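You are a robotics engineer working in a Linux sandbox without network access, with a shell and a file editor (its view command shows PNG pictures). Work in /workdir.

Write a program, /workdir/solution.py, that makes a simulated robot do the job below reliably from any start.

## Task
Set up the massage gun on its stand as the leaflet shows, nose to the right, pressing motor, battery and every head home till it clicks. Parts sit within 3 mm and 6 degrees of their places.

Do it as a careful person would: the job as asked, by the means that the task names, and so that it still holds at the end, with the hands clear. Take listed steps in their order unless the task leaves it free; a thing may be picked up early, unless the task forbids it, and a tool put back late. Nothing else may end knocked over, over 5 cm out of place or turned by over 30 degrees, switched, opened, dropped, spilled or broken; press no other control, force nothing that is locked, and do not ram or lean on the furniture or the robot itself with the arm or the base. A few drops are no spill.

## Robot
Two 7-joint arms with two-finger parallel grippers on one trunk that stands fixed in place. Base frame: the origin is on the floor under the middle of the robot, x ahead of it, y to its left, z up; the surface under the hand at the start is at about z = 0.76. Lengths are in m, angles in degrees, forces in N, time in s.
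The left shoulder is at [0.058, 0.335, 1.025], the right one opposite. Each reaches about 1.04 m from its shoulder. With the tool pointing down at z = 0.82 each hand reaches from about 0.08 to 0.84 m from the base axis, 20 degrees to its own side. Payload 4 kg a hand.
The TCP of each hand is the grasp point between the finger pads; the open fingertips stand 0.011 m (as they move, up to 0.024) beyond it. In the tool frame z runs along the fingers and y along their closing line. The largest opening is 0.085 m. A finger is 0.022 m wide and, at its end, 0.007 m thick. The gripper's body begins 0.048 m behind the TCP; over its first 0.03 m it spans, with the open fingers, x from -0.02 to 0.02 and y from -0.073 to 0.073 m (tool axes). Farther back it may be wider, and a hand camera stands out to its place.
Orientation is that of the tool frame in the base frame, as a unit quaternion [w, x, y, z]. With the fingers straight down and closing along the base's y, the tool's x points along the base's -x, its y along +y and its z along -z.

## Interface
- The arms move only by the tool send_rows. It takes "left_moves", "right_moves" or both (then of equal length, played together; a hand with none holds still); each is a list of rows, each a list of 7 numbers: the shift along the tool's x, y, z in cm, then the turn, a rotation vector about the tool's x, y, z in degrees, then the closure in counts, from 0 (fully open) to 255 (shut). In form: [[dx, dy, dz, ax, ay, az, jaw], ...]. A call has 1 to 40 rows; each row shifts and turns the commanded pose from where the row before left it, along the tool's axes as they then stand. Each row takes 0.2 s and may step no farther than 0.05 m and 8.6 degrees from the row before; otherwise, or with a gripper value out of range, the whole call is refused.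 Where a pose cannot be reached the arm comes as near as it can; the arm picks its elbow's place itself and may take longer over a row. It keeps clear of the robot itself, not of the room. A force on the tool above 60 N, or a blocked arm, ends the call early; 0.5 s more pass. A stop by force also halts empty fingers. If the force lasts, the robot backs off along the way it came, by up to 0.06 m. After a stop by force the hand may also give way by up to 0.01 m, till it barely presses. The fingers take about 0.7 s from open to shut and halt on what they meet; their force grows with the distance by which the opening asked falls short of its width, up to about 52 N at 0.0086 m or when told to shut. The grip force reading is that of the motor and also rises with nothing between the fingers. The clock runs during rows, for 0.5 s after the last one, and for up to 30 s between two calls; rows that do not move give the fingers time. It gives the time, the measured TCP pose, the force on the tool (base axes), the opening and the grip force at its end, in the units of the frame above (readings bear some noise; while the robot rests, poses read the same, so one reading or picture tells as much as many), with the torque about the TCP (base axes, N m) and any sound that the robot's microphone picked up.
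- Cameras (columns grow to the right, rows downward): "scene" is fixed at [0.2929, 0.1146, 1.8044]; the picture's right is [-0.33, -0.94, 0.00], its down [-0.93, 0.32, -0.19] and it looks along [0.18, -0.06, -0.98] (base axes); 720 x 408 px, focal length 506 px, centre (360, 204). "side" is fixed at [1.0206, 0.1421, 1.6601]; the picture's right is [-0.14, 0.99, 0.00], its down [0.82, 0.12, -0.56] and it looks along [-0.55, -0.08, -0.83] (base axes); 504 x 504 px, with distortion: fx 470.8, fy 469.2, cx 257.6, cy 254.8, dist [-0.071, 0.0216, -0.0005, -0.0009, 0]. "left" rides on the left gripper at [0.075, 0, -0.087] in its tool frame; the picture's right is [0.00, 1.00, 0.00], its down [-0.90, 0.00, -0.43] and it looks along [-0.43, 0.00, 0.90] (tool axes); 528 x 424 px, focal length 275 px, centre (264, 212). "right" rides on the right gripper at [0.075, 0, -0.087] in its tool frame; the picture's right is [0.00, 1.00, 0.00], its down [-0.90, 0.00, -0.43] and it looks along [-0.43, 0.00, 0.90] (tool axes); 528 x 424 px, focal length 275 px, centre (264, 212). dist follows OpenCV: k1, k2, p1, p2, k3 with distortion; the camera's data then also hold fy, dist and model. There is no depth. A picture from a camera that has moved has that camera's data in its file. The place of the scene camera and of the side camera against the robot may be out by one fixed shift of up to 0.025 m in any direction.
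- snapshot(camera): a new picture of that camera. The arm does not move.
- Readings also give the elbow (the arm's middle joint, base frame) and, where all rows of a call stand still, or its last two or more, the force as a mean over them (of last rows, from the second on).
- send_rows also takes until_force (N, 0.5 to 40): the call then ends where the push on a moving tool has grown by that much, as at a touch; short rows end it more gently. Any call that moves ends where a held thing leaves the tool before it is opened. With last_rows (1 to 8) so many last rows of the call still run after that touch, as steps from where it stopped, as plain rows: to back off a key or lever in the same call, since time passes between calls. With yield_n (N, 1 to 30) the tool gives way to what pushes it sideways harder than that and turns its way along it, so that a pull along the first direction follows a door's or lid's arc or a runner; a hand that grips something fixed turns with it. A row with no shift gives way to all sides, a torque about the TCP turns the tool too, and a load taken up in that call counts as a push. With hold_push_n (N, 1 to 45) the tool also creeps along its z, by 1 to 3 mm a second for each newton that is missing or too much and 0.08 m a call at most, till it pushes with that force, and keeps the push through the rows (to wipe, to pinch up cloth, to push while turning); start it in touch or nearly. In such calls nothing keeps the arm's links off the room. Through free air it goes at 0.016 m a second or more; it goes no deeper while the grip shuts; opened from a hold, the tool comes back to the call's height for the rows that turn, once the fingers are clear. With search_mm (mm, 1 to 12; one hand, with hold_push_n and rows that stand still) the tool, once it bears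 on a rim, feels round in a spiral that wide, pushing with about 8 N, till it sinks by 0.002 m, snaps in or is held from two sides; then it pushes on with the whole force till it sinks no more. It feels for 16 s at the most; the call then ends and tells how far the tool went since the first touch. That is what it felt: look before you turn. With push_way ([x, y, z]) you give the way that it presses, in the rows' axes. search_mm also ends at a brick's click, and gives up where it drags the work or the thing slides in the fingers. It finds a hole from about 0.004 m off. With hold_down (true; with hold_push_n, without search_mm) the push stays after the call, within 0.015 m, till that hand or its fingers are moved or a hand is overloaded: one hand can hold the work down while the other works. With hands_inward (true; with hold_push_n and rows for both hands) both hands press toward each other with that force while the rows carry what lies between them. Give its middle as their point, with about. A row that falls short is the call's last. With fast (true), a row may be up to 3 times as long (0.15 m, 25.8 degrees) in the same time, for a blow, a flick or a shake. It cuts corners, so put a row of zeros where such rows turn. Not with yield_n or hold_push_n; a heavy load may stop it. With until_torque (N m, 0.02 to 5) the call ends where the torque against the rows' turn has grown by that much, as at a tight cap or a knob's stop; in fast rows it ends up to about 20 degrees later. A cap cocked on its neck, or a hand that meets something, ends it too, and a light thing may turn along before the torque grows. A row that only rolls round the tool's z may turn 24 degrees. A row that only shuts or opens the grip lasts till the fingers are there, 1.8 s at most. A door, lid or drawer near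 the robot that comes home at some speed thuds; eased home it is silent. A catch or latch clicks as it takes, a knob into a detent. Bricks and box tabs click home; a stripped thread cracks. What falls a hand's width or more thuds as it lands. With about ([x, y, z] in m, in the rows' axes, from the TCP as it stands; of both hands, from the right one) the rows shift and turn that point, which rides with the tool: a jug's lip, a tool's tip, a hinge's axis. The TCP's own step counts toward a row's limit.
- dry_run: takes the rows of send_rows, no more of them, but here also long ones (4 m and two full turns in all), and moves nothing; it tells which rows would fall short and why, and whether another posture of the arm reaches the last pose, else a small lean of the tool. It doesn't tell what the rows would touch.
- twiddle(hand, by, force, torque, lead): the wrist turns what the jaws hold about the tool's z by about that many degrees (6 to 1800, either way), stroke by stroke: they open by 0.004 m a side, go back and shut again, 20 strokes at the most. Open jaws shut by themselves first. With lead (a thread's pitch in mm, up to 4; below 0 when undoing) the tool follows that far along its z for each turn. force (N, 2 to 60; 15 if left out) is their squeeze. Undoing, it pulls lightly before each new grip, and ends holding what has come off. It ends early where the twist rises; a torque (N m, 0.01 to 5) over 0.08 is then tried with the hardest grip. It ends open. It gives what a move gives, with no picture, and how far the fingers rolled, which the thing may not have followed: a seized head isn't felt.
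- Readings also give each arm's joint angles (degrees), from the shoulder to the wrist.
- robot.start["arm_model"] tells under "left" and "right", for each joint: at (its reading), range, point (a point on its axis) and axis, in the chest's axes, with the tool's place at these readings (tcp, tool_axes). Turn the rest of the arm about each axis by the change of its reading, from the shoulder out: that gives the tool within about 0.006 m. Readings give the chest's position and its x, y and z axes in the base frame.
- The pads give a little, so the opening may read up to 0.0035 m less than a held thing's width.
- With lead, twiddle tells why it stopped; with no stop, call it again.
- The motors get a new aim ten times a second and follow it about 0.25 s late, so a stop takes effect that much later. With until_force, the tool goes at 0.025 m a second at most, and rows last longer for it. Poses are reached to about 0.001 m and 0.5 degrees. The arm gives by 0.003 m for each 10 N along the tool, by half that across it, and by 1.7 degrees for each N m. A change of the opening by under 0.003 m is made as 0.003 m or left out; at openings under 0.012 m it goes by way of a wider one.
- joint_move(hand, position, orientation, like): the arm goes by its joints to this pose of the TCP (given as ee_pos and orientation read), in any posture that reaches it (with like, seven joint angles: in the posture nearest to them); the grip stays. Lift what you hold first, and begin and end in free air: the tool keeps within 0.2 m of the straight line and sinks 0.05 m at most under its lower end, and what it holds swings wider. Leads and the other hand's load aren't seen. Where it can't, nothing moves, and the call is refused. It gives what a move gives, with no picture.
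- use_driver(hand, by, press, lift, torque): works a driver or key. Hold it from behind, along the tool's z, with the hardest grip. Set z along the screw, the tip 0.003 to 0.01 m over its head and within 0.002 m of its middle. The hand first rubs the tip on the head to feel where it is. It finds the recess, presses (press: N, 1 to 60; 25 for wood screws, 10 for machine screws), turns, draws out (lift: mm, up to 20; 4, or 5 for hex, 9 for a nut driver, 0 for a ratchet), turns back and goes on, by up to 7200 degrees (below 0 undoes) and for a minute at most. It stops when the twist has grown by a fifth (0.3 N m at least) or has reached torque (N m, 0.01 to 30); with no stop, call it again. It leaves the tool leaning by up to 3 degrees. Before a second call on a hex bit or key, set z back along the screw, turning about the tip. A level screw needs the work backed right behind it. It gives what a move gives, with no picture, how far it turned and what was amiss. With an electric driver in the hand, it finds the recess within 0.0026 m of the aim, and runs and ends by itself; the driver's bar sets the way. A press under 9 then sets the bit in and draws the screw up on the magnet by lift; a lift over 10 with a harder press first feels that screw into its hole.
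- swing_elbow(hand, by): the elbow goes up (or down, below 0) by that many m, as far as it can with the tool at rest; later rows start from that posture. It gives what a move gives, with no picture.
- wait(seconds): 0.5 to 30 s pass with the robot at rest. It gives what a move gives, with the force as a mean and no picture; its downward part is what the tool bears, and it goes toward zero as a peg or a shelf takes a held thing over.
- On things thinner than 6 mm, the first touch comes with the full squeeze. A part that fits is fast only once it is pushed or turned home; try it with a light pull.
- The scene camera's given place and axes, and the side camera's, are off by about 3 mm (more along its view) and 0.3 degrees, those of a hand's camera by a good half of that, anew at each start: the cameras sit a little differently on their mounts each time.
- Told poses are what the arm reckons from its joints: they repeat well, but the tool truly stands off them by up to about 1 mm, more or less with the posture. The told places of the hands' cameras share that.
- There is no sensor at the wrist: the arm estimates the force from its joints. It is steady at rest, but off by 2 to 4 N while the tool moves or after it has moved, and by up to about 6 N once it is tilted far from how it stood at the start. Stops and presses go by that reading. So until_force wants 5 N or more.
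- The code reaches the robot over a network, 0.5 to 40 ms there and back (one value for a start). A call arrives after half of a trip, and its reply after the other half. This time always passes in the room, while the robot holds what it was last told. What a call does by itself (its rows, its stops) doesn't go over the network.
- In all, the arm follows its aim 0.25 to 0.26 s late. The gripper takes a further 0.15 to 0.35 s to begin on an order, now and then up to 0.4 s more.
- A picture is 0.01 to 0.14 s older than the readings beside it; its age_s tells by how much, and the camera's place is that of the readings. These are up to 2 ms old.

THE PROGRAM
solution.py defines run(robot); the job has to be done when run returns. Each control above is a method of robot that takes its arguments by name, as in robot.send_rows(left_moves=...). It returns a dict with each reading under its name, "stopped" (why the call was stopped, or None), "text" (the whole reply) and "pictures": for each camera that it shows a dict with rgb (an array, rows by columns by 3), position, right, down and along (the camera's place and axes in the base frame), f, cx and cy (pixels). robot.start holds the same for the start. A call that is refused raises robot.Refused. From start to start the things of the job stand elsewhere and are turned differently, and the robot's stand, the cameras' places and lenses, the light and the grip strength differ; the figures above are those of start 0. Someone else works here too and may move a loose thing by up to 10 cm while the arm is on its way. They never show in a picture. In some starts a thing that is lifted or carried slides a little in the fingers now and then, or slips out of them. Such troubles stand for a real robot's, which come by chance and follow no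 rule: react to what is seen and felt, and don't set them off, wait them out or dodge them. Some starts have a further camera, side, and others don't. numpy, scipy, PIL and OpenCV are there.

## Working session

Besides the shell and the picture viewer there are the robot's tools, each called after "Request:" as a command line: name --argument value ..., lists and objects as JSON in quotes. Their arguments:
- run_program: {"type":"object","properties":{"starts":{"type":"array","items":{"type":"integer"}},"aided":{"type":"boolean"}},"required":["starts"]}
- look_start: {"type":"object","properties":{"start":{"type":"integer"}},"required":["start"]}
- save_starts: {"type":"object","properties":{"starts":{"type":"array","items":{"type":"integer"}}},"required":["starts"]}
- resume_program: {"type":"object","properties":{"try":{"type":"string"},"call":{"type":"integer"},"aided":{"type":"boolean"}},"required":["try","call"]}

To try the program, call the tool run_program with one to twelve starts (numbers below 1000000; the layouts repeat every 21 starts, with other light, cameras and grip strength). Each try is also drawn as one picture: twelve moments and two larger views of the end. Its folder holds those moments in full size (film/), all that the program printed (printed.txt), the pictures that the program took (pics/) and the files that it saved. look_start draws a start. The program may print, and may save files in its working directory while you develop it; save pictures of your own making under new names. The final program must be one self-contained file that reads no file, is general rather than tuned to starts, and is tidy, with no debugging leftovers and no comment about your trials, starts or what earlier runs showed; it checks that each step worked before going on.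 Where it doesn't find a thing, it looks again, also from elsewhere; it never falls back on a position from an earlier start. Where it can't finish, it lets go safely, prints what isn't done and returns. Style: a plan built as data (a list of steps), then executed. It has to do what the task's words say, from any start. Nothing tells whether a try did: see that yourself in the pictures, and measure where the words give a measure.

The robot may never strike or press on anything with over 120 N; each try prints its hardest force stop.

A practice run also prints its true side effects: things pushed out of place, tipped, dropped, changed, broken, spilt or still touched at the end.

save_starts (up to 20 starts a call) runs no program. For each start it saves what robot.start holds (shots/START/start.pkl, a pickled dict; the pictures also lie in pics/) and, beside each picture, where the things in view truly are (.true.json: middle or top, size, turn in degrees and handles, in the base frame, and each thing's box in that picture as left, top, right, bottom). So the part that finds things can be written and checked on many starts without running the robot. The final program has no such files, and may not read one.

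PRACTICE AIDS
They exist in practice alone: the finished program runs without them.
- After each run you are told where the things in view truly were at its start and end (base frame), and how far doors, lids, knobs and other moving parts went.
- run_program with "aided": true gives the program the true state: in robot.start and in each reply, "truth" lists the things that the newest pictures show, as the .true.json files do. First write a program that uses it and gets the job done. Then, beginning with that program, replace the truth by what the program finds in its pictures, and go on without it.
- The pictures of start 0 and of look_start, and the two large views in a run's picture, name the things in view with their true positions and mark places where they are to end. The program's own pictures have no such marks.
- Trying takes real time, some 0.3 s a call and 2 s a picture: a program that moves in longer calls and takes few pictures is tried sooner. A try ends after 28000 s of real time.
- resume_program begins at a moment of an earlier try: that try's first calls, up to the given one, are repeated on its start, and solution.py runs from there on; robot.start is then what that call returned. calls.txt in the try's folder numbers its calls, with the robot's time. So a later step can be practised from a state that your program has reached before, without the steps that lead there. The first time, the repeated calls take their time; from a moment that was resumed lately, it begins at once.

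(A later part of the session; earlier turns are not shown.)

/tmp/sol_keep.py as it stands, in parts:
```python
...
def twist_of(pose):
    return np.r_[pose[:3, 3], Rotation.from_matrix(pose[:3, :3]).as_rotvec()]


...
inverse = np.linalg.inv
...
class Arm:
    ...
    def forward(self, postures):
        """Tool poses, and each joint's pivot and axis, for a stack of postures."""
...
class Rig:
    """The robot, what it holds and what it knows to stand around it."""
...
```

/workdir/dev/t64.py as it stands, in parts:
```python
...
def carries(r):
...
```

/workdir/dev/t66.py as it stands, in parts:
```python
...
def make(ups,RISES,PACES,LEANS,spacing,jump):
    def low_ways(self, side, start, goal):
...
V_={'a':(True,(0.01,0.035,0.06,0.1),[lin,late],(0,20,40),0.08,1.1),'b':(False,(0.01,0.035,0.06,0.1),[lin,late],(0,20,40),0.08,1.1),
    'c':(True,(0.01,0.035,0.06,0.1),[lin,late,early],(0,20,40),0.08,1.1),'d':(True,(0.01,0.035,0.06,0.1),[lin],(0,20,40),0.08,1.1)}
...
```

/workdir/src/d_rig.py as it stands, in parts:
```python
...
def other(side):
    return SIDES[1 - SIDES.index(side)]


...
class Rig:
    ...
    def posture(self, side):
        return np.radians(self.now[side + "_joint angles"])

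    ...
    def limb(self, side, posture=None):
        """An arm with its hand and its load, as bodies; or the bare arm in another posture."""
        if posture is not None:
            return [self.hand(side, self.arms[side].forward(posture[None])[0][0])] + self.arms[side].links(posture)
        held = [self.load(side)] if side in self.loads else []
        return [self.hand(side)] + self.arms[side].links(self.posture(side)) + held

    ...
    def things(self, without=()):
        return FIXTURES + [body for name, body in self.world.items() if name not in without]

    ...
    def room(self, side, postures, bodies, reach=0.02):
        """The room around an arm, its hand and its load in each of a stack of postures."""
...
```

```bash
cd /workdir; export OMP_NUM_THREADS=1; cat > dev/t67.py <<'E'
import sys;sys.argv=['','']
exec(open('/workdir/dev/t66.py').read())
Rig.low_ways=make(*V_['b'])
for s,names in ((1301,'thumb flat'),(1724,'fork wedge cushion bullet flat'),(4214,'thumb'),(6120,'ball flat'),(2143,'thumb'),(431,'thumb')):
    for rig,side,goal in carries(f'/workdir/runs/030_start{s}'):
        n=rig.loads[side].name
        if n not in names: continue
        st=rig.posture(side);ways=list(rig.low_ways(side,st,goal))
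        T=rig.arms[side].forward(np.array([st,goal]))[0]
        rr=[(rig.room(side,np.array(w),rig.things()).min()*1000,rig.room(side,np.array(w),rig.limb(other(side)),0.04).min()*1000) for w in ways]
        print(s,n,side,np.degrees(st).round(),np.degrees(goal).round(),'z',T[0,:3,2],T[1,:3,2],'turn %.0f'%np.degrees(np.linalg.norm(twist_of(inverse(T[0])@T[1])[3:])),len(ways),np.max(rr,0) if rr else '')
E
python3 dev/t67.py
```

```text
1301 thumb right [ 49.  66.  13.  39.  28.  48. 117.] [ -3.  46.   0.  80. 129. -66. 118.] z [ 0.7  -0.03 -0.71] [ 0.03  0.71 -0.71] turn 90 2 [-10.19  40.  ]
1301 flat right [  14.   67.    2.   28.   12.   90. -125.] [  57.   54.   -0.   78. -104.  -60. -125.] z [-0.02 -0.25 -0.97] [ 0.82 -0.26 -0.5 ] turn 107 1 [-2.05 40.  ]
1724 fork right [-30.  35.   2. 106. -41.  41. -72.] [ 69.  52.   1. 114. -80. -72.  14.] z [ 0.3   0.3  -0.91] [ 0.96 -0.14 -0.26] turn 147 12 [20. 40.]
1724 wedge left [  38.   53.   20.   68.   25.   81. -121.] [  57.   32.    2.  110.   82.   31. -119.] z [-0.01  0.71 -0.71] [ 0.7  -0.1  -0.71] turn 99 28 [20. 40.]
1724 cushion left [ 14.  40.  -0.  78.   0.  62. -84.] [  48.   55.    2.   45.   -1.   80. -113.] z [ 0.  0. -1.] [-0.    0.01 -1.  ] turn 3 38 [19. 40.]
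1724 bullet right [  24.   54.   19.   60.    9.   85. -126.] [  54.   54.    2.   56.   28.   80. -114.] z [-0.2  -0.45 -0.87] [ 0.3  -0.4  -0.87] turn 60 48 [15.6 40. ]
1724 flat right [  11.   40.    1.   78.   -1.   63. -112.] [  42.   53.    1.   48.   -1.   78. -139.] z [-0.  0. -1.] [-0.  0. -1.] turn 4 39 [20. 40.]
4214 thumb right [ 51.  67.  16.  37.  23.  47. -57.] [  0.  47.   0.  79. 128. -66. -63.] z [ 0.7   0.03 -0.71] [ 0.01  0.71 -0.71] turn 87 2 [-10.6  40. ]
6120 ball right [  59.   61.   19.   45.  -14.   49. -102.] [ 57.  36.  45. 108.  75. -21. -15.] z [ 0.34  0.3  -0.89] [ 0.67  0.28 -0.68] turn 157 25 [ 7.02 40.  ]
6120 flat left [ 60.  51.  39.  73. -30.  45. -90.] [-24.  55.  -1. 100. 103. -79. -26.] z [ 0.36 -0.1  -0.93] [ 0.27 -0.93 -0.26] turn 138 20 [15.41 40.  ]
2143 thumb right [  49.   59.   -4.   53. -129.  -46.  -76.] [ -0.  43.   0.  88. -53.  64. -57.] z [ 0.7   0.03 -0.71] [-0.02  0.71 -0.71] turn 88 6 [20. 40.]
431 thumb right [  42.   53.   -4.   68. -121.  -39.   95.] [-10.  43.  -2.  88. -48.  66. 124.] z [ 0.71  0.   -0.71] [ 0.02  0.71 -0.71] turn 88 11 [20. 40.]
```

```bash
cd /workdir; ls; cmp solution.py keep/clean_038.py && echo same; wc -l src/*; diff -r src src_bak9; cat mk.sh
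```

```text
cam.py
dev
keep
mk.sh
pics
rect.py
runs
shots
solution.py
src
src_bak3
src_bak4
src_bak5
src_bak6
src_bak7
src_bak8
src_bak9
start0
tr.py
v
same
   201 src/a_geometry.py
   312 src/b_models.py
   463 src/c_vision.py
   305 src/d_rig.py
   290 src/e_grasp.py
   255 src/f_eyes.py
   100 src/f_fitting.py
   486 src/g_job.py
  2412 total
diff -r src/d_rig.py src_bak9/d_rig.py
5,6d4
< # A load is carried no nearer to the board's front than this lane; the rest are ways to get it past things.
< LANE, RISES, PACES, LEANS = -0.052, (0.01, 0.035, 0.06, 0.1), (1, 3), (0, 20, 40)
150,165d147
<     def low_ways(self, side, start, goal):
<         """Stops between two postures that keep a load low and well in over the board, the lowest first."""
<         arm, middle, board = self.arms[side], self.loads[side].centre(), self.world["board"].pose
<         shares = np.linspace(0, 1, int(np.abs(goal - start).max() / LONGEST_HOP) + 4)[:, None]
<         postures = start + shares * (goal - start)
<         tools = arm.forward(postures)[0]
<         first, last = moved(inverse(board) @ tools[[0, -1]], [middle])[:, 0]
<         for rise, pace, lean, depth in itertools.product(RISES, PACES, LEANS, (0.1, LANE)):
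<             track = first + shares ** pace * (last - first)
<             track[1:-1, 1] = np.clip(track[1:-1, 1], LANE, depth)
<             track[:, 2] = max(first[2], last[2]) + rise
<             attitudes = tools.copy()
<             attitudes[1:-1] = turn(Y, -lean) @ tools[1:-1]
<             attitudes[:, :3, 3] += moved(board, track) - moved(attitudes, [middle])[:, 0]
<             yield list(map(arm.solve, attitudes, postures))
< 
186,187d167
<             if side in self.loads:
<                 yield from self.low_ways(side, start, goal)
#!/bin/bash
# mk.sh [extra dev files...] : builds solution.py
cd /workdir
python3 - "$@" <<'P'
import sys,glob
parts=[open(f).read().rstrip('\n') for f in sorted(glob.glob('src/[a-z]_*.py'))]
s='\n\n\n'.join(parts)+'\n'
for f in sys.argv[1:]: s+=open(f).read()
open('solution.py','w').write(s)
compile(s,'solution.py','exec')
P
wc -l solution.py
```

```bash
cd /workdir; cat src/d_rig.py; cat dev/t66.py
```

```text
# ---------------------------------------------------------------- moving

ARM_RADIUS = 0.06
LONGEST_HOP = np.radians(24)
# A load is carried no nearer to the board's front than this lane; the rest are ways to get it past things.
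LANE, RISES, PACES, LEANS = -0.052, (0.01, 0.035, 0.06, 0.1), (1, 3), (0, 20, 40)
PARKING = {"left": (0.42, 0.5, 1.1), "right": (0.42, -0.5, 1.1)}
FIXTURES = [
    Body("table", [block((330, 1500), (-1500, 1500), (-100, 0))], shift([0, 0, TABLE_Z])),
    Body("trunk", [block((-200, 190), (-480, 480), (500, 770)), block((-120, 30), (-70, 70), (700, 1900))],
         np.eye(4)),
]


def other(side):
    return SIDES[1 - SIDES.index(side)]


def between(start, end, shares):
    """Poses on the straight way from one pose to another."""
    step = twist_of(inverse(start) @ end)
    return np.array([start @ twist(step * share) for share in shares])


class Rig:
    """The robot, what it holds and what it knows to stand around it."""

    def __init__(self, robot):
        self.robot, self.now = robot, robot.start
        chest = np.array(self.now["chest position"])
        self.arms = {side: Arm(self.now["arm_model"][side], chest) for side in SIDES}
        self.lenses = {side: Lens() for side in SIDES}
        self.aims = {side: self.tool(side) for side in SIDES}
        self.jaws = {side: 0 for side in SIDES}
        self.loads = {}
        self.world = {}
        self.outdated = False
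        self.clicks = 0
        self.random = np.random.default_rng(0)

    def tool(self, side):
        w, x, y, z = self.now[side + "_orientation"]
        return pose_of(Rotation.from_quat([x, y, z, w]).as_matrix(), self.now[side + "_ee_pos"])

    def posture(self, side):
        return np.radians(self.now[side + "_joint angles"])

    def width(self, side):
        return float(np.clip(self.now[side + "_width"], 0, WIDEST))

    def force(self, side):
        return np.array(self.now[side + "_contact_force"])

    def hand(self, side, tool=None):
        solids = hand_model(round(self.width(side) / MM))[0]
        return Body("hand", solids, self.tool(side) if tool is None else tool)

    def pads(self, side):
        return self.tool(side) @ shift((fingertip(self.width(side)) - 0.008) * Z)

    def load(self, side):
        """The held part where it is now."""
        return self.loads[side].at(self.tool(side) @ self.loads[side].pose)

    def limb(self, side, posture=None):
        """An arm with its hand and its load, as bodies; or the bare arm in another posture."""
        if posture is not None:
            return [self.hand(side, self.arms[side].forward(posture[None])[0][0])] + self.arms[side].links(posture)
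        held = [self.load(side)] if side in self.loads else []
        return [self.hand(side)] + self.arms[side].links(self.posture(side)) + held

    def in_sight(self, side):
        """What a hand's camera may see of the robot: its own fingers and palm, and the other arm."""
        hand = self.hand(side)
        held = [self.load(side)] if side in self.loads else []
        return [Body("hand", hand.solids[:7], hand.pose), *held, *self.limb(other(side))]

    def things(self, without=()):
        return FIXTURES + [body for name, body in self.world.items() if name not in without]

    def call(self, control, **arguments):
        try:
            self.now = getattr(self.robot, control)(**arguments)
        except self.robot.Refused as refusal:
            raise Trouble(f"{control} was refused: {refusal}") from refusal
        self.clicks += any(sound in self.now["text"].partition("heard")[2] for sound in ("snap", "click"))
        return self.now

    def settle(self, seconds=0.5):
        return self.call("wait", seconds=seconds)

    def picture(self, side):
        self.settle()
        return View(self.robot.snapshot(camera=side)["pictures"][side], self.lenses[side], self.in_sight(side))

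    def grip(self, side, width):
        """Drives the fingers to an opening; 0 is the hardest grip."""
        self.jaws[side] = int(np.clip(round((WIDEST - width) / WIDTH_PER_COUNT), 0, 255))
        self.call("send_rows", **{side + "_moves": [[0.0] * 6 + [self.jaws[side]]]})
        return self.width(side)

    def rows(self, side, poses):
        steps = [twist_of(inverse(a) @ b) for a, b in zip([self.aims[side], *poses], poses)]
        return [[*map(float, s[:3] * 100), *map(float, np.degrees(s[3:])), self.jaws[side]] for s in steps]

    def follow(self, paths, **options):
        """Leads one hand or both through poses; tells whether they got to the end."""
        moves = {side + "_moves": self.rows(side, poses) for side, poses in paths.items()}
        reply = self.call("send_rows", **moves, **options)
        arrived = not reply["stopped"] and "out of reach" not in reply["text"]
        for side, poses in paths.items():
            self.aims[side] = poses[-1] if arrived else self.tool(side)
        return arrived

    def slide(self, side, goal, stride=0.015, **options):
        """Moves a hand along a straight line; tells whether it got to the end."""
        step = twist_of(inverse(self.aims[side]) @ goal)
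        count = int(min(40, 1 + max(np.linalg.norm(step[:3]) / stride, np.linalg.norm(step[3:]) / 0.08)))
        return self.follow({side: between(self.aims[side], goal, np.arange(1, count + 1) / count)}, **options)

    def nudge(self, side, offset, stride=0.015, **options):
        return self.slide(side, shift(offset) @ self.aims[side], stride, **options)

    def relax(self, *sides):
        """Takes the force off some hands, which stay where they are."""
        self.follow({side: between(self.aims[side], self.tool(side), np.arange(1, 6) / 5) for side in sides})

    def room(self, side, postures, bodies, reach=0.02):
        """The room around an arm, its hand and its load in each of a stack of postures."""
        arm = self.arms[side]
        tools = arm.forward(postures)[0]
        room = np.minimum(hand_clearance(bodies, tools, self.width(side), reach),
                          clearance(bodies, arm.bones(postures), reach + ARM_RADIUS) - ARM_RADIUS)
        if side in self.loads:
            load = self.loads[side]
            room = np.minimum(room, clearance(bodies, moved(tools @ load.pose, load.corners[::3]), reach))
        return room

    def leg_is_clear(self, side, start, end, margins):
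        count = int(np.abs(end - start).max() / 0.03) + 3
        postures = np.linspace(start, end, count)
        for sample in (postures[count // 2::5], postures):
            least_room, least_gap = margins(sample)
            if (self.room(side, sample, self.things()) < least_room).any():
                return False
            if (self.room(side, sample, self.limb(other(side)), 0.04) < least_gap).any():
                return False
        return True

    def low_ways(self, side, start, goal):
        """Stops between two postures that keep a load low and well in over the board, the lowest first."""
        arm, middle, board = self.arms[side], self.loads[side].centre(), self.world["board"].pose
        shares = np.linspace(0, 1, int(np.abs(goal - start).max() / LONGEST_HOP) + 4)[:, None]
        postures = start + shares * (goal - start)
        tools = arm.forward(postures)[0]
        first, last = moved(inverse(board) @ tools[[0, -1]], [middle])[:, 0]
        for rise, pace, lean, depth in itertools.product(RISES, PACES, LEANS, (0.1, LANE)):
            track = first + shares ** pace * (last - first)
            track[1:-1, 1] = np.clip(track[1:-1, 1], LANE, depth)
            track[:, 2] = max(first[2], last[2]) + rise
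            attitudes = tools.copy()
            attitudes[1:-1] = turn(Y, -lean) @ tools[1:-1]
            attitudes[:, :3, 3] += moved(board, track) - moved(attitudes, [middle])[:, 0]
            yield list(map(arm.solve, attitudes, postures))

    def route(self, side, goal):
        """Postures by which an arm gets to a posture without touching anything, or None."""
        arm, start = self.arms[side], self.posture(side)
        ends = np.array([start, goal])
        rooms = np.array([self.room(side, ends, self.things()), self.room(side, ends, self.limb(other(side)), 0.04)])
        if (rooms[:, 1] <= [0, 0.025]).any():
            return None

        def margins(wanted, postures):
            """The room asked of things and of the other arm; near a cramped end, little more than there is."""
            places = arm.forward(np.vstack([ends, postures]))[0][:, :3, 3]
            distances = np.linalg.norm(places[2:] - places[:2, None], axis=-1)
            ramps = (rooms - 0.2 * np.abs(rooms) - MM)[..., None] + 0.1 * distances
            return np.minimum(ramps.min(1), [[wanted], [0.015 + wanted]])

        def displaced(posture, offset=0 * Z, back=0.0):
            tool = arm.forward(posture[None])[0][0]
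            return arm.solve(shift(offset) @ tool @ shift(-back * Z), posture)

        def detours():
            if side in self.loads:
                yield from self.low_ways(side, start, goal)
            yield []
            for height in (0.03, 0.06, 0.1, 0.16, 0.24):
                ups = [displaced(posture, height * Z - height / 4 * X) for posture in (start, ends.mean(0), goal)]
                backs = [displaced(posture, back=height) for posture in ends]
                yield from ([ups[1]], [ups[0]], [ups[2]], [ups[0], ups[2]], ups, backs[:1], backs[1:], backs)
            for _ in range(25):
                outs = [displaced(posture, self.random.normal(0.06 * Z, 0.04), 0.03) for posture in ends]
                middle = ends.mean(0) + self.random.normal(0, 0.35, 7)
                yield [outs[0], np.clip(middle, arm.limits[:, 0] + 0.1, arm.limits[:, 1] - 0.1), outs[1]]

        for wanted in (0.015, 0.006):
            for vias in detours():
                stops = [start, *vias, goal]
                if all(stop is not None for stop in stops) and all(self.leg_is_clear(
                        side, a, b, functools.partial(margins, wanted)) for a, b in zip(stops, stops[1:])):
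                    return stops
        return None

    def swing(self, side, start, end):
        """One leg of a route, in hops so short that the arm keeps to it; tells whether it ended as planned."""
        stops = np.linspace(start, end, int(np.abs(end - start).max() / LONGEST_HOP) + 2)
        return all(self.hop(side, a, b) for a, b in zip(stops, stops[1:]))

    def hop(self, side, start, end):
        tool = self.arms[side].forward(end[None])[0][0]
        x, y, z, w = Rotation.from_matrix(tool[:3, :3]).as_quat().tolist()
        try:
            self.call("joint_move", hand=side, position=tool[:3, 3].tolist(), orientation=[w, x, y, z],
                      like=np.degrees(end).tolist())
        except Trouble:
            self.lead(side, start, end)
        stopped = self.now["stopped"]
        arrived = np.linalg.norm(self.tool(side)[:3, 3] - tool[:3, 3]) < 0.005 and not stopped
        self.aims[side] = tool if arrived else self.tool(side)
        if stopped:
            if "left the tool" not in stopped:
                self.outdated = True
                self.lead(side, self.posture(side), start)
            raise Trouble(f"the {side} arm was stopped on its way")
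        return arrived and np.abs(self.posture(side) - end).max() < 0.5

    def lead(self, side, start, end):
        """Leads the tool by rows along the way that it has between two postures."""
        tools = self.arms[side].forward(np.linspace(start, end, 17))[0]
        steps = np.array([twist_of(inverse(a) @ b) for a, b in zip(tools, tools[1:])])
        count = int(16 * max(np.linalg.norm(steps[:, :3], axis=1).max() / 0.025,
                             np.linalg.norm(steps[:, 3:], axis=1).max() / 0.09, np.abs(end - start).max() / 1.6)) + 2
        tools = self.arms[side].forward(np.linspace(start, end, count))[0]
        if self.slide(side, tools[0]):
            all(self.follow({side: tools[first:first + 40]}) for first in range(1, count, 40))

    def effort(self, side, postures, start=None):
        """How far it is from a posture to others."""
        change = np.abs(postures - (self.posture(side) if start is None else start))
        return 0.25 * change.max(-1) + 0.05 * change.sum(-1)

    def reaches(self, side, tool, then=()):
        """Postures for a tool pose, easiest first, from which further poses can be reached too."""
        arm = self.arms[side]
        postures, strain = (v[0] for v in arm.postures(tool[None]))
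        costs = strain + self.effort(side, postures)
        for i in np.argsort(costs)[:6]:
            posture = arm.solve(tool, postures[i]) if np.isfinite(costs[i]) else None
            if posture is not None and all(arm.solve(later, posture) is not None for later in then):
                yield posture

    def travel(self, side, tool, then=(), clear_way=True):
        """Takes a hand to a pose through free air; the other one makes way if it has to."""
        for _ in range(3):
            routes = (self.route(side, posture) for posture in itertools.islice(self.reaches(side, tool, then), 3))
            stops = next(filter(None, routes), None)
            if stops is None:
                break
            if all(self.swing(side, start, end) for start, end in zip(stops, stops[1:])):
                return True
        return clear_way and self.make_way(side) and self.travel(side, tool, then, False)

    def make_way(self, side):
        """Gets the other arm out of an arm's way; tells whether that was still to be done and went well."""
        if np.linalg.norm(self.tool(other(side))[:3, 3] - PARKING[other(side)]) < 0.02:
            return False
        return self.park(other(side)) or self.park(side) and self.park(other(side))

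    def park(self, side):
        """Takes a hand up and out to its own side."""
        tools = np.array([frame(direction(0, -pitch), direction(heading, 0), PARKING[side])
                          for heading in range(15, 360, 30) for pitch in (90, 60)])
        postures, strain = self.arms[side].postures(tools)
        order = np.argsort((strain + self.effort(side, postures)).min(1))
        return any(self.travel(side, tools[i], clear_way=False) for i in order[:4])

    def free_places(self, side, postures, keep_clear, clear_way):
        """The numbers of the postures in which an arm has room all round."""
        checks = [(self.things(), 0.018), (keep_clear, 0.035), ([] if clear_way else self.limb(other(side)), 0.035)]
        for first in range(0, len(postures), 30):
            numbers = np.arange(first, min(first + 30, len(postures)))
            for bodies, margin in checks:
                if len(numbers):
                    numbers = numbers[self.room(side, postures[numbers], bodies, margin + MM) > margin]
            yield from numbers

    def look(self, sides, target, eyes, costs, keep_clear=(), clear_way=True):
        """A picture of a point from the handiest of some places."""
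        cameras = [frame(target - eye, np.cross(target - eye, Z + 1e-3 * X), eye) @ turn(Z, roll) @ turn(X, -10)
                   for eye in eyes for roll in range(0, 360, 30)]
        tools = np.array(cameras) @ inverse(CAMERA_MOUNT)
        options = []
        for side in sides:
            postures, strain = self.arms[side].postures(tools)
            totals = np.repeat(costs, 12)[:, None] + 0.5 * strain + self.effort(side, postures)
            best = np.arange(len(tools)), totals.argmin(1)
            order = [i for i in np.argsort(totals[best])[:900] if np.isfinite(totals[best][i])]
            free = self.free_places(side, postures[best][order], keep_clear, clear_way)
            options += [(totals[best][order[i]], side, order[i]) for i in itertools.islice(free, 6)]
        for number, (_, side, i) in enumerate(sorted(options)):
            if self.travel(side, tools[i], clear_way=clear_way and number < 2):
                return self.picture(side)
        raise Trouble("there is no place to look from")
__name__='x';exec(open('/workdir/dev/t64.py').read())
import collections
def make(ups,RISES,PACES,LEANS,spacing,jump):
    def low_ways(self, side, start, goal):
        arm, middle, board = self.arms[side], self.loads[side].centre(), self.world["board"].pose
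        first, last = moved(inverse(board) @ arm.forward(np.array([start,goal]))[0], [middle])[:, 0]
        count=int(max(np.abs(goal - start).max() / LONGEST_HOP,abs(last-first)[0]/spacing))+2
        shares = np.linspace(0, 1, count)
        if ups: shares=np.r_[0,shares,1]
        shares=shares[:,None];inner=slice(1,-1) if ups else slice(None)
        postures = start + shares * (goal - start)
        tools = arm.forward(postures)[0]
        for rise, pace, lean, depth in itertools.product(RISES, PACES, LEANS, (0.1, LANE)):
            track = first + pace(shares) * (last - first)
            track[inner, 1] = np.clip(track[inner, 1], LANE, depth)
            track[:, 2] = max(first[2], last[2]) + rise
            attitudes = tools.copy()
            attitudes[inner] = turn(Y, -lean) @ tools[inner]
            attitudes[:, :3, 3] += moved(board, track) - moved(attitudes, [middle])[:, 0]
            stops=[start]
            for tool,step in zip(attitudes,np.diff(postures,axis=0,prepend=[start])):
                stops.append(arm.solve(tool,stops[-1]+step))
                if stops[-1] is None or np.abs(stops[-1]-stops[-2]).max()>jump: break
            else:
                self.last=(rise,PACES.index(pace),lean,depth)
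                if np.abs(stops[-1]-goal).max()<jump: yield stops[1:]
        self.last=None
    return low_ways
lin=lambda s:s;late=lambda s:s**3;early=lambda s:1-(1-s)**3
V_={'a':(True,(0.01,0.035,0.06,0.1),[lin,late],(0,20,40),0.08,1.1),'b':(False,(0.01,0.035,0.06,0.1),[lin,late],(0,20,40),0.08,1.1),
    'c':(True,(0.01,0.035,0.06,0.1),[lin,late,early],(0,20,40),0.08,1.1),'d':(True,(0.01,0.035,0.06,0.1),[lin],(0,20,40),0.08,1.1)}
for key in sys.argv[1]:
  Rig.low_ways=make(*V_[key]);res=collections.defaultdict(list);T=0
  for d in sorted(glob.glob('/workdir/runs/030_*')):
    for rig,side,goal in carries(d):
        t=time.process_time();stops=rig.route(side,goal);T+=time.process_time()-t
        if stops is None: continue
        c=path_of(rig,side,stops)*1000;n=sum(int(np.abs(b-a).max()/LONGEST_HOP)+1 for a,b in zip(stops,stops[1:]))
        res[rig.loads[side].name].append(f"{c[:,2].max():.0f}{'*' if rig.last is None else ''}{'v' if c[:,1].min()<min(c[0,1],-65)-8 else ''}/{n}")
  print(key,f'{T:.0f}s')
  for n,r in res.items(): print('  ',n[:4],*r)
```

```bash
cd /workdir; cat src/g_job.py
```

```text
# ----------------------------------------------------------------- the job

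ATTEMPTS = 9
# How far a part may be from its place (m, degrees), and how far the cameras may be out in measuring that.
TOLERANCE, BLUR = np.array([0.003, 6]), np.array([0.002, 4])
# By how many degrees the parts that have a heading may be off it before they are turned back.
PLAY = {"motor": 1.2, "fork": 3, "wedge": 3, "thumb": 4}
PADS_GIVE = 4
PIN, PIN_DEPTH, PIN_PLAY = fingertip(0) - 0.006, 6, 0.012
PIN_LEANS = ((50, 18), (75, 20), (60, 9), (0, 10), (0, 0))
STAND_PLACE = (0, -24, BOARD_HEIGHT)


def deviation(pose, goal, part):
    """How far a part at a pose is from a goal, in m and in degrees."""
    error = inverse(nearest_alike(goal, part.at(pose))) @ pose
    return np.linalg.norm(moved(error, part.middle) - part.middle), np.degrees(np.linalg.norm(twist_of(error)[3:]))


class Job:
    """The steps of the plan, and the handling that they share."""

    def __init__(self, robot):
        self.rig = Rig(robot)
        self.eyes, self.world = Eyes(self.rig), self.rig.world
        self.failed_grips = []
        self.doubted = {}
        self.homed = set()
        self.offers = 0

    # Taking and leaving things.

    def grasp(self, move, views):
        """Comes up to a part, makes sure that it is still there and closes on it."""
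        rig, side, part = self.rig, move.side, self.world[move.name]
        tool = part.pose @ move.grip
        rig.grip(side, move.opening)
        if not rig.travel(side, backed_off(tool, Z, move.run_up), [tool, shift(move.lift) @ tool],
                          clear_way=other(side) not in rig.loads):
            self.failed_grips.append(tool)
            raise Trouble(f"there is no way to the {part.name}")
        view = rig.picture(side)
        found = fit([settled(part)], [*views, view], self.eyes.others(part.name), FINE[2:])[0].body
        evidence = find_edges(found, view, self.eyes.others(part.name), 2 * MM).evidence
        if len(evidence) > 10 and evidence.mean() < 0 and not (
                part.name in self.doubted and apart(self.doubted[part.name], part) < 0.005):
            self.doubted[part.name] = part
            rig.nudge(side, 0.04 * Z, until_force=TOUCH_FORCE)
            raise Trouble(f"the {part.name} isn't where it was")
        self.eyes.update(found.at(nearest_alike(found.pose, part)))
        tool = view.as_told(self.world[part.name].pose) @ move.grip
        rig.slide(side, backed_off(tool, Z, move.run_up))
        rig.slide(side, tool, 0.005, until_force=TOUCH_FORCE)
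        there = np.linalg.norm(rig.tool(side)[:3, 3] - tool[:3, 3]) < 0.004
        if not there or abs(rig.grip(side, 0) - move.width) > 0.006:
            self.failed_grips.append(tool)
            self.let_go(side, Z, move.opening)
            raise Trouble(f"the fingers missed the {part.name}")

    def take(self, move, views):
        rig, side = self.rig, move.side
        self.grasp(move, views)
        if not rig.nudge(side, move.lift, 0.005, until_force=25) and self.holds(side):
            self.failed_grips.append(rig.tool(side))
            rig.slide(side, self.world[move.name].pose @ move.grip, 0.005, until_force=TOUCH_FORCE)
            self.let_go(side, Z, move.opening)
            raise Trouble(f"the {move.name} doesn't come free")
        rig.loads[side] = self.world.pop(move.name).at(inverse(move.grip))
        self.expect_load(side)

    def shove(self, move):
        """Pushes a part aside with shut fingers."""
        rig, side, part = self.rig, move.side, self.world[move.name]
        rig.grip(side, 0)
        if not rig.travel(side, backed_off(move.tool, Z), [move.tool, shift(move.offset) @ move.tool]):
            raise Trouble(f"there is no way to the {part.name}")
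        if rig.slide(side, move.tool, 0.005, until_force=TOUCH_FORCE):
            rig.nudge(side, move.offset + 0.004 * unit(move.offset), 0.003, until_force=TOUCH_FORCE)
            self.world[part.name] = part.at(shift(move.offset) @ part.pose)
        rig.slide(side, backed_off(rig.tool(side), Z), 0.005, until_force=15)
        rig.grip(side, WIDEST / 2)

    def holds(self, side):
        self.rig.settle()
        return self.rig.width(side) > 0.008

    def expect_load(self, side):
        if not self.holds(side):
            raise Trouble(f"the {self.rig.loads[side].name} has slipped out of the fingers")

    def let_go(self, side, up, opening):
        """Opens the fingers and draws them back."""
        rig = self.rig
        rig.relax(side)
        rig.grip(side, opening)
        rig.slide(side, backed_off(rig.aims[side], up), 0.005, until_force=15)

    def release(self, side, up, extra):
        part = self.rig.load(side)
        self.let_go(side, up, self.rig.width(side) + extra)
        del self.rig.loads[side]
        self.world[part.name] = part

    def carry(self, side, goal, up):
        """Takes the held part to just short of a goal; gives the tool's pose at the goal, or None."""
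        tool = Planner(self.rig, self.rig.load(side)).setting(side, goal, up)
        if tool is None or not self.rig.travel(side, shift(BACK_OFF * up) @ tool, [tool]):
            return None
        self.expect_load(side)
        return tool

    def lay_down(self, side, first_choice=()):
        """Leaves the held part in the open."""
        planner = Planner(self.rig, self.rig.load(side))
        for rest in itertools.chain(first_choice, planner.rests(), planner.rests(makeshift=True)):
            tool = self.carry(side, rest, Z)
            if tool is not None:
                self.rig.slide(side, shift(0.012 * Z) @ tool, 0.005, until_force=TOUCH_FORCE)
                if not self.rig.now["stopped"]:
                    self.rig.slide(side, shift(-0.02 * Z) @ tool, 0.0015, until_force=6)
                self.expect_load(side)
                self.release(side, Z, 0.02)
                return
        raise Trouble(f"there is nowhere to leave the {self.rig.loads[side].name}")

    # Putting a part in its place.

    def watch(self, side, place):
        """Pictures of a held part over its socket, by its own hand and, if it finds a place, by the other.

        The other looks across the ways in which the part's tip can swing between the pads.
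        """
        rig, part = self.rig, self.rig.load(side)
        views = [rig.picture(side)]
        mouth = place @ shift(SOCKETS[part.name][1] * MM * Z)
        rim = [0.015 * direction(azimuth, 0) + 0.002 * Z for azimuth in range(0, 360, 60)]
        points = np.vstack([moved(mouth, rim), moved(part.pose, rim), moved(part.pose, np.add(rim, 0.02 * Z))])
        lowered = rig.hand(side, shift(-BACK_OFF * place[:3, 2]) @ rig.tool(side))
        hiding, closing = self.eyes.others() + rig.limb(side)[:3] + [lowered], rig.tool(side)[:3, 1]
        for swing in [closing] * (part.name == "ball") + [np.cross(closing, part.pose[:3, 2])]:
            with contextlib.suppress(Trouble):
                views.append(self.eyes.close_view(points, [other(side)], 0.2, hiding, views, 15, swing,
                                                  keep_clear=[lowered, LITTER], clear_way=False))
        return views

    def line_up(self, side, views, guess):
        """Measures the held part and its socket; gives the tool's pose with the part home."""
        rig, part = self.rig, self.rig.load(side)
        held, host = self.eyes.measure(side, views, guess)
        if host.quality < 0:
            rig.outdated = True
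            raise Trouble(f"the {host.body.name} isn't where it was")
        if held.quality < -0.2:
            raise Trouble(f"the {part.name} can't be made out in the fingers")
        seen = part.at(views[0].as_told(held.body.pose))
        rig.loads[side] = part.at(inverse(rig.tool(side)) @ seen.pose)
        distance, angle = deviation(seen.pose, part.pose, part)
        if distance > 0.005 or angle > 8:
            raise Trouble(f"the {part.name} has slid in the fingers")
        return nearest_alike(views[0].as_told(place_of(part.name, self.world)), seen) @ inverse(rig.loads[side].pose)

    def steady(self, name, sides, hands=(), aim=True, beyond=0):
        """Takes hold of a seated part and may turn it to its heading or beyond; gives the hand that holds it."""
        rig, part = self.rig, self.world[name]
        place = nearest_alike(place_of(name, self.world), part) @ turn(Z, beyond)

        def aimed(pose):
            """A head is set upright too; the motor leans as its handle does."""
            return frame((place if name in HEADS else pose)[:3, 2], place[:3, 0], pose[:3, 3])

        goal = aimed(part.pose) if aim else part.pose
        move = Planner(rig, part, besides=hands).best(goal, Z, sides)
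        if move is None:
            raise Trouble(f"there is no room to hold the {name}")
        self.grasp(move._replace(lift=0 * Z), [])
        if aim:
            held = self.world[name].pose
            rig.slide(move.side, aimed(held) @ inverse(held) @ rig.aims[move.side], until_force=15)
        self.eyes.update(part.at(goal))
        return move.side

    def drive(self, fitting):
        """Gets the held part into its socket, presses it home and lets go of it.

        One that stands well in its socket but doesn't click is left there, to be taken by another grip.
        """
        rig, side, name = self.rig, fitting.side, fitting.name
        try:
            if name == "ball":
                before, hands = self.world["motor"].pose, [rig.hand(side, fitting.home), rig.hand(side)]
                brace = self.steady("motor", [other(side)], hands, not fitting.is_in())
                fitting.brace(brace, self.world["motor"].pose @ inverse(before))
            if not fitting.enter():
                raise Trouble(f"the {name} doesn't find its way in")
            fitting.press()
            is_home = fitting.is_home()
            if is_home or fitting.stands():
                self.release(side, fitting.up, RELEASE)
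            if not is_home:
                raise Trouble(f"the {name} doesn't go home")
        except Trouble:
            if side in rig.loads:
                self.pull_back(fitting)
            raise
        finally:
            for brace in fitting.braces:
                self.let_go(brace, Z, WIDEST)
        self.accept(name)

    def accept(self, name):
        """Takes note that a part is home."""
        self.homed.add(name)
        self.eyes.seated.append(name)
        self.square_up([name])

    def is_placed(self, name):
        return name in self.eyes.seated and np.less(
            deviation(self.world[name].pose, place_of(name, self.world), self.world[name]), TOLERANCE + BLUR).all()

    def square_up(self, names):
        """Takes parts to be right in their places: a socket holds them more exactly than the cameras measure."""
        for part in [self.world[name] for name in names]:
            self.eyes.update(part.at(nearest_alike(place_of(part.name, self.world), part)))

    def insert(self, side):
        """Takes the held part to its socket, lines it up and drives it home."""
        rig, name = self.rig, self.rig.loads[side].name
        place = place_of(name, self.world)
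        if self.carry(side, place, place[:3, 2]) is None:
            self.lay_down(side)
            raise Trouble(f"the {name} can't be put in as it is held")
        views = self.watch(side, place)
        fitting = Fitting(rig, side, self.line_up(side, views, self.eyes.find_held(side, views)))
        try:
            rig.slide(side, fitting.above(fitting.depth + 0.009), 0.005, until_force=TOUCH_FORCE)
            views = [rig.picture(camera) for camera in (side, other(side))[:len(views)]]
            fitting.home = self.line_up(side, views, rig.load(side))
        except Trouble:
            self.pull_back(fitting)
            raise
        self.drive(fitting)

    def drive_in_place(self, name, sides, views):
        """Takes hold of a part that sticks in its socket, and drives it home from there."""
        rig, part, place = self.rig, self.world[name], place_of(name, self.world)
        move = Planner(rig, part).best(part.pose, place[:3, 2], sides, self.failed_grips)
        if move is None:
            raise Trouble(f"no grasp gets at the {name}")
        self.grasp(move._replace(lift=0 * Z), views)
        self.failed_grips.append(rig.tool(move.side))
        part = self.world.pop(name)
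        rig.loads[move.side] = part.at(inverse(move.grip))
        self.drive(Fitting(rig, move.side, shift(place[:3, 3] - part.pose[:3, 3]) @ rig.tool(move.side)))

    def pull_back(self, fitting):
        """Draws the held part away from its socket, or leaves it there if it sticks."""
        if fitting.name != "ball" or fitting.braces or not fitting.is_in():
            self.rig.slide(fitting.side, fitting.above(BACK_OFF), 0.005, until_force=20)
        if fitting.is_in() and self.holds(fitting.side):
            self.release(fitting.side, fitting.up, RELEASE)

    def advance(self, name):
        """One move towards getting a part home."""
        self.square_up(filter(self.is_placed, HEADS))
        for side, load in list(self.rig.loads.items()):
            if load.name == name and self.offers < 2:
                self.offers += 1
                return self.insert(side)
            self.lay_down(side)
        self.offers = 0
        views = self.eyes.inspect(name)
        sides = SIDES if name != "ball" else ["right" if self.world["motor"].pose[1, 0] < 0 else "left"]
        part, place = self.world[name], place_of(name, self.world)
        distance = np.linalg.norm(part.pose[:3, 3] - place[:3, 3])
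        if distance < 0.016 and angle_between(part.pose[:3, 2], place[:3, 2]) < 20:
            if name in self.homed or name == "handle" and distance < TOLERANCE[0]:
                return self.eyes.seated.append(name)
            if name == "ball":
                return self.drive_in_place(name, sides, views)
        move, direct = next_move(self.rig, name, sides, self.eyes.loose(), self.failed_grips)
        if move is None:
            raise Trouble(f"no grasp gets at the {name}")
        if isinstance(move, Shove):
            return self.shove(move)
        self.take(move, views if move.name == name else self.eyes.inspect(move.name))
        return self.insert(move.side) if direct else self.lay_down(move.side, [move.goal])

    def recover(self):
        for side in list(self.rig.loads):
            if not self.holds(side):
                self.eyes.forget(self.rig.load(side))
                del self.rig.loads[side]
                self.rig.grip(side, WIDEST / 2)
        if self.rig.outdated:
            self.rig.outdated = False
            self.eyes.survey()

    # Turning the stand, with the shut fingers of both hands as pins in its two wells.

    def sweep(self, goal):
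        """Poses by which the stand turns to a goal with most room around it."""
        stand, board = self.world["stand"], self.world["board"]
        bodies = self.rig.things(("stand", "board"))[1:] + [holders(board)]
        edge = stand.solids[0].skin(0.012)
        shares = np.linspace(0, 1, 61)
        turned = between(pose_of(stand.pose[:3, :3], 0), pose_of(goal[:3, :3], 0), shares)
        best, most = None, 0.003
        for u, v in itertools.product((0, -12, 12), (0, -12, 12, -24, -36, -48)):
            bulge = np.sqrt(np.abs(np.sin(np.pi * shares)))[:, None] * (board.pose[:3, :3] @ [u * MM, v * MM, 0])
            poses = turned.copy()
            poses[:, :3, 3] = np.linspace(stand.pose[:3, 3], goal[:3, 3], len(shares)) + bulge
            room = clearance(bodies, moved(poses[4:], edge)).min() - 0.05 * np.hypot(u, v) * MM
            if room > most and moved(inverse(board.pose), poses[:, :3, 3])[:, 1].min() > -0.07:
                best, most = poses, room
        if best is None:
            raise Trouble("there is no room to turn the stand")
        return best

    def pin_paths(self, side, track):
        """Ways to lead shut fingers along a track: the tool's poses, and the arm's postures at some of them."""
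        rig, sign = self.rig, 1 if side == "left" else -1
        for (inward, lean), outward in itertools.product(PIN_LEANS, (90, 60, 120, 30, 150, 0, 180)):
            attitude = frame(direction(-inward * sign, lean - 90), direction(outward * sign, 0), 0) @ shift(-PIN * Z)
            path = np.array([shift(point) @ attitude for point in track])
            if hand_clearance(rig.things(["stand"]), path, 0).min() > 0.008:
                for posture in itertools.islice(rig.reaches(side, shift(BACK_OFF * Z) @ path[0], path[::7]), 1):
                    yield path, [rig.arms[side].solve(tool, posture) for tool in path[::7]]

    def poise(self, wells):
        """Takes the hands to above the wells; gives paths for them along as much of the wells' way as has room."""
        rig = self.rig
        for side in SIDES:
            rig.park(side)
            rig.grip(side, 0)
        for share in (1, 0.6, 0.3):
            tracks = wells[np.linspace(0, share * (len(wells) - 1), 36).round().astype(int)].swapaxes(0, 1)
            for (left, lefts), (right, rights) in itertools.product(*map(self.pin_paths, SIDES, tracks)):
                paths = dict(zip(SIDES, (left, right)))
                if all(rig.room("right", b[None], rig.limb("left", a), 0.04)[0] > 0.03 for a, b in zip(lefts, rights)):
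                    if not all(rig.travel(side, shift(BACK_OFF * Z) @ path[0], path[::7], clear_way=False)
                               for side, path in paths.items()):
                        break
                    return paths
        raise Trouble("there is no way to the stand's wells")

    def swivel(self, goal):
        """Turns the stand towards a goal, as far as that goes without crossing the hands; gives about its pose."""
        rig, poses = self.rig, self.sweep(goal)
        wells = moved(poses, [(x * MM, y * MM, (STAND_HEIGHT - PIN_DEPTH) * MM) for x, y, _ in WELLS.values()])
        wells = wells[:, np.argsort(-wells[len(poses) // 4, :, 1])]
        crossed = (wells[:, 0, 1] - wells[:, 1, 1] < -0.02) & (np.arange(len(poses)) > len(poses) // 4)
        pins = wells + np.linspace(0, PIN_PLAY, len(wells))[:, None, None] * unit(np.gradient(wells, axis=0))
        paths = self.poise(pins[:crossed.argmax()] if crossed.any() else pins)
        try:
            for side, path in paths.items():
                rig.slide(side, path[0], 0.005, until_force=12)
                if rig.tool(side)[2, 3] - path[0][2, 3] > 0.005:
                    raise Trouble("the fingers missed the stand's wells")
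            rig.follow(paths)
        finally:
            for side in SIDES:
                rig.relax(side)
                rig.nudge(side, BACK_OFF * Z, 0.005)
                rig.grip(side, WIDEST / 2)
        tips = [moved(rig.tool(side), PIN * Z) - BACK_OFF * Z for side in SIDES]
        return poses[np.linalg.norm(pins - tips, axis=-1).sum(-1).argmin()]

    # The steps.

    def survey(self, _):
        self.eyes.survey()

    def skew(self):
        return angle_between(self.world["stand"].pose[:3, 0], -Y)

    def face(self, _):
        """Turns the stand if it stands so that the gun's nose wouldn't point to the right."""
        for _ in range(5):
            if self.skew() < TOLERANCE[1]:
                return
            goal = frame(Z, -Y, moved(self.world["board"].pose, np.array(STAND_PLACE) * MM))
            try:
                self.eyes.follow_stand(self.swivel(goal))
            except Trouble:
                self.eyes.survey()
        if self.skew() > TOLERANCE[1]:
            raise Trouble("it still stands askew")

    def install(self, name):
        """Gets a part home, and first what takes it if that has come adrift."""
        self.failed_grips.clear()
        trouble = "it took too many moves"
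        for _ in range(ATTEMPTS):
            if name in self.eyes.seated:
                return
            if SOCKETS[name][0] not in ["stand", *self.eyes.seated]:
                self.install(SOCKETS[name][0])
            try:
                self.advance(name)
            except Trouble as latest:
                trouble = str(latest)
                self.recover()
        if name not in self.eyes.seated:
            raise Trouble(trouble)

    def review(self, _):
        """Looks the set over, so that what has come out is put in again."""
        self.eyes.look_over()

    def heading_error(self, name):
        """Looks by how many degrees a seated part is turned about its axis; 0 for one that isn't seated."""
        if name in self.eyes.seated:
            self.eyes.look_down_on(name)
        if name not in self.eyes.seated:
            return 0
        part = self.world[name]
        return np.degrees(twist_of(inverse(nearest_alike(place_of(name, self.world), part)) @ part.pose)[5])

    def aim(self, name):
        """Turns a seated part back to its heading; since the pads give, a further turn goes beyond it."""
        error = self.heading_error(name)
        for allowance in (0, PADS_GIVE, PADS_GIVE):
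            if abs(error) < PLAY[name]:
                return
            self.square_up(filter(self.is_placed, HEADS.keys() - {name}))
            try:
                side = self.steady(name, SIDES, beyond=np.clip(-error, -allowance, allowance))
                self.let_go(side, Z, self.rig.width(side) + RELEASE)
            except Trouble:
                self.recover()
            error = self.heading_error(name)
        if abs(error) > TOLERANCE[1]:
            raise Trouble("it stays turned")

    def withdraw(self, _):
        for side in list(self.rig.loads):
            self.lay_down(side)
        for side in SIDES:
            self.rig.park(side)

    def check(self, _):
        amiss = [name for name in PARTS if not self.is_placed(name)]
        if amiss:
            raise Trouble("out of place: " + ", ".join(amiss))


LEAFLET = [
    ("install", "battery"),
    ("install", "handle"),
    ("install", "motor"),
    ("install", "ball"),
    ("aim", "motor"),
    ("install", "fork"),
    ("aim", "fork"),
    ("install", "wedge"),
    ("aim", "wedge"),
    ("install", "thumb"),
    ("aim", "thumb"),
    ("install", "cushion"),
    ("install", "bullet"),
    ("install", "flat"),
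]
PLAN = [
    ("survey", "table"),
    ("face", "stand"),
    *LEAFLET,
    ("review", "set"),
    *LEAFLET,
    ("withdraw", "hands"),
    ("check", "set"),
]


def run(robot):
    job, undone = Job(robot), {}
    for action, thing in PLAN:
        try:
            getattr(job, action)(thing)
            undone.pop((action, thing), None)
        except Exception as trouble:
            undone[action, thing] = trouble
        if "stand" not in job.world:
            print("Not done: all of the job.")
            break
    for (action, thing), trouble in undone.items():
        print(f"Not done: {action} the {thing} ({trouble}).")
```

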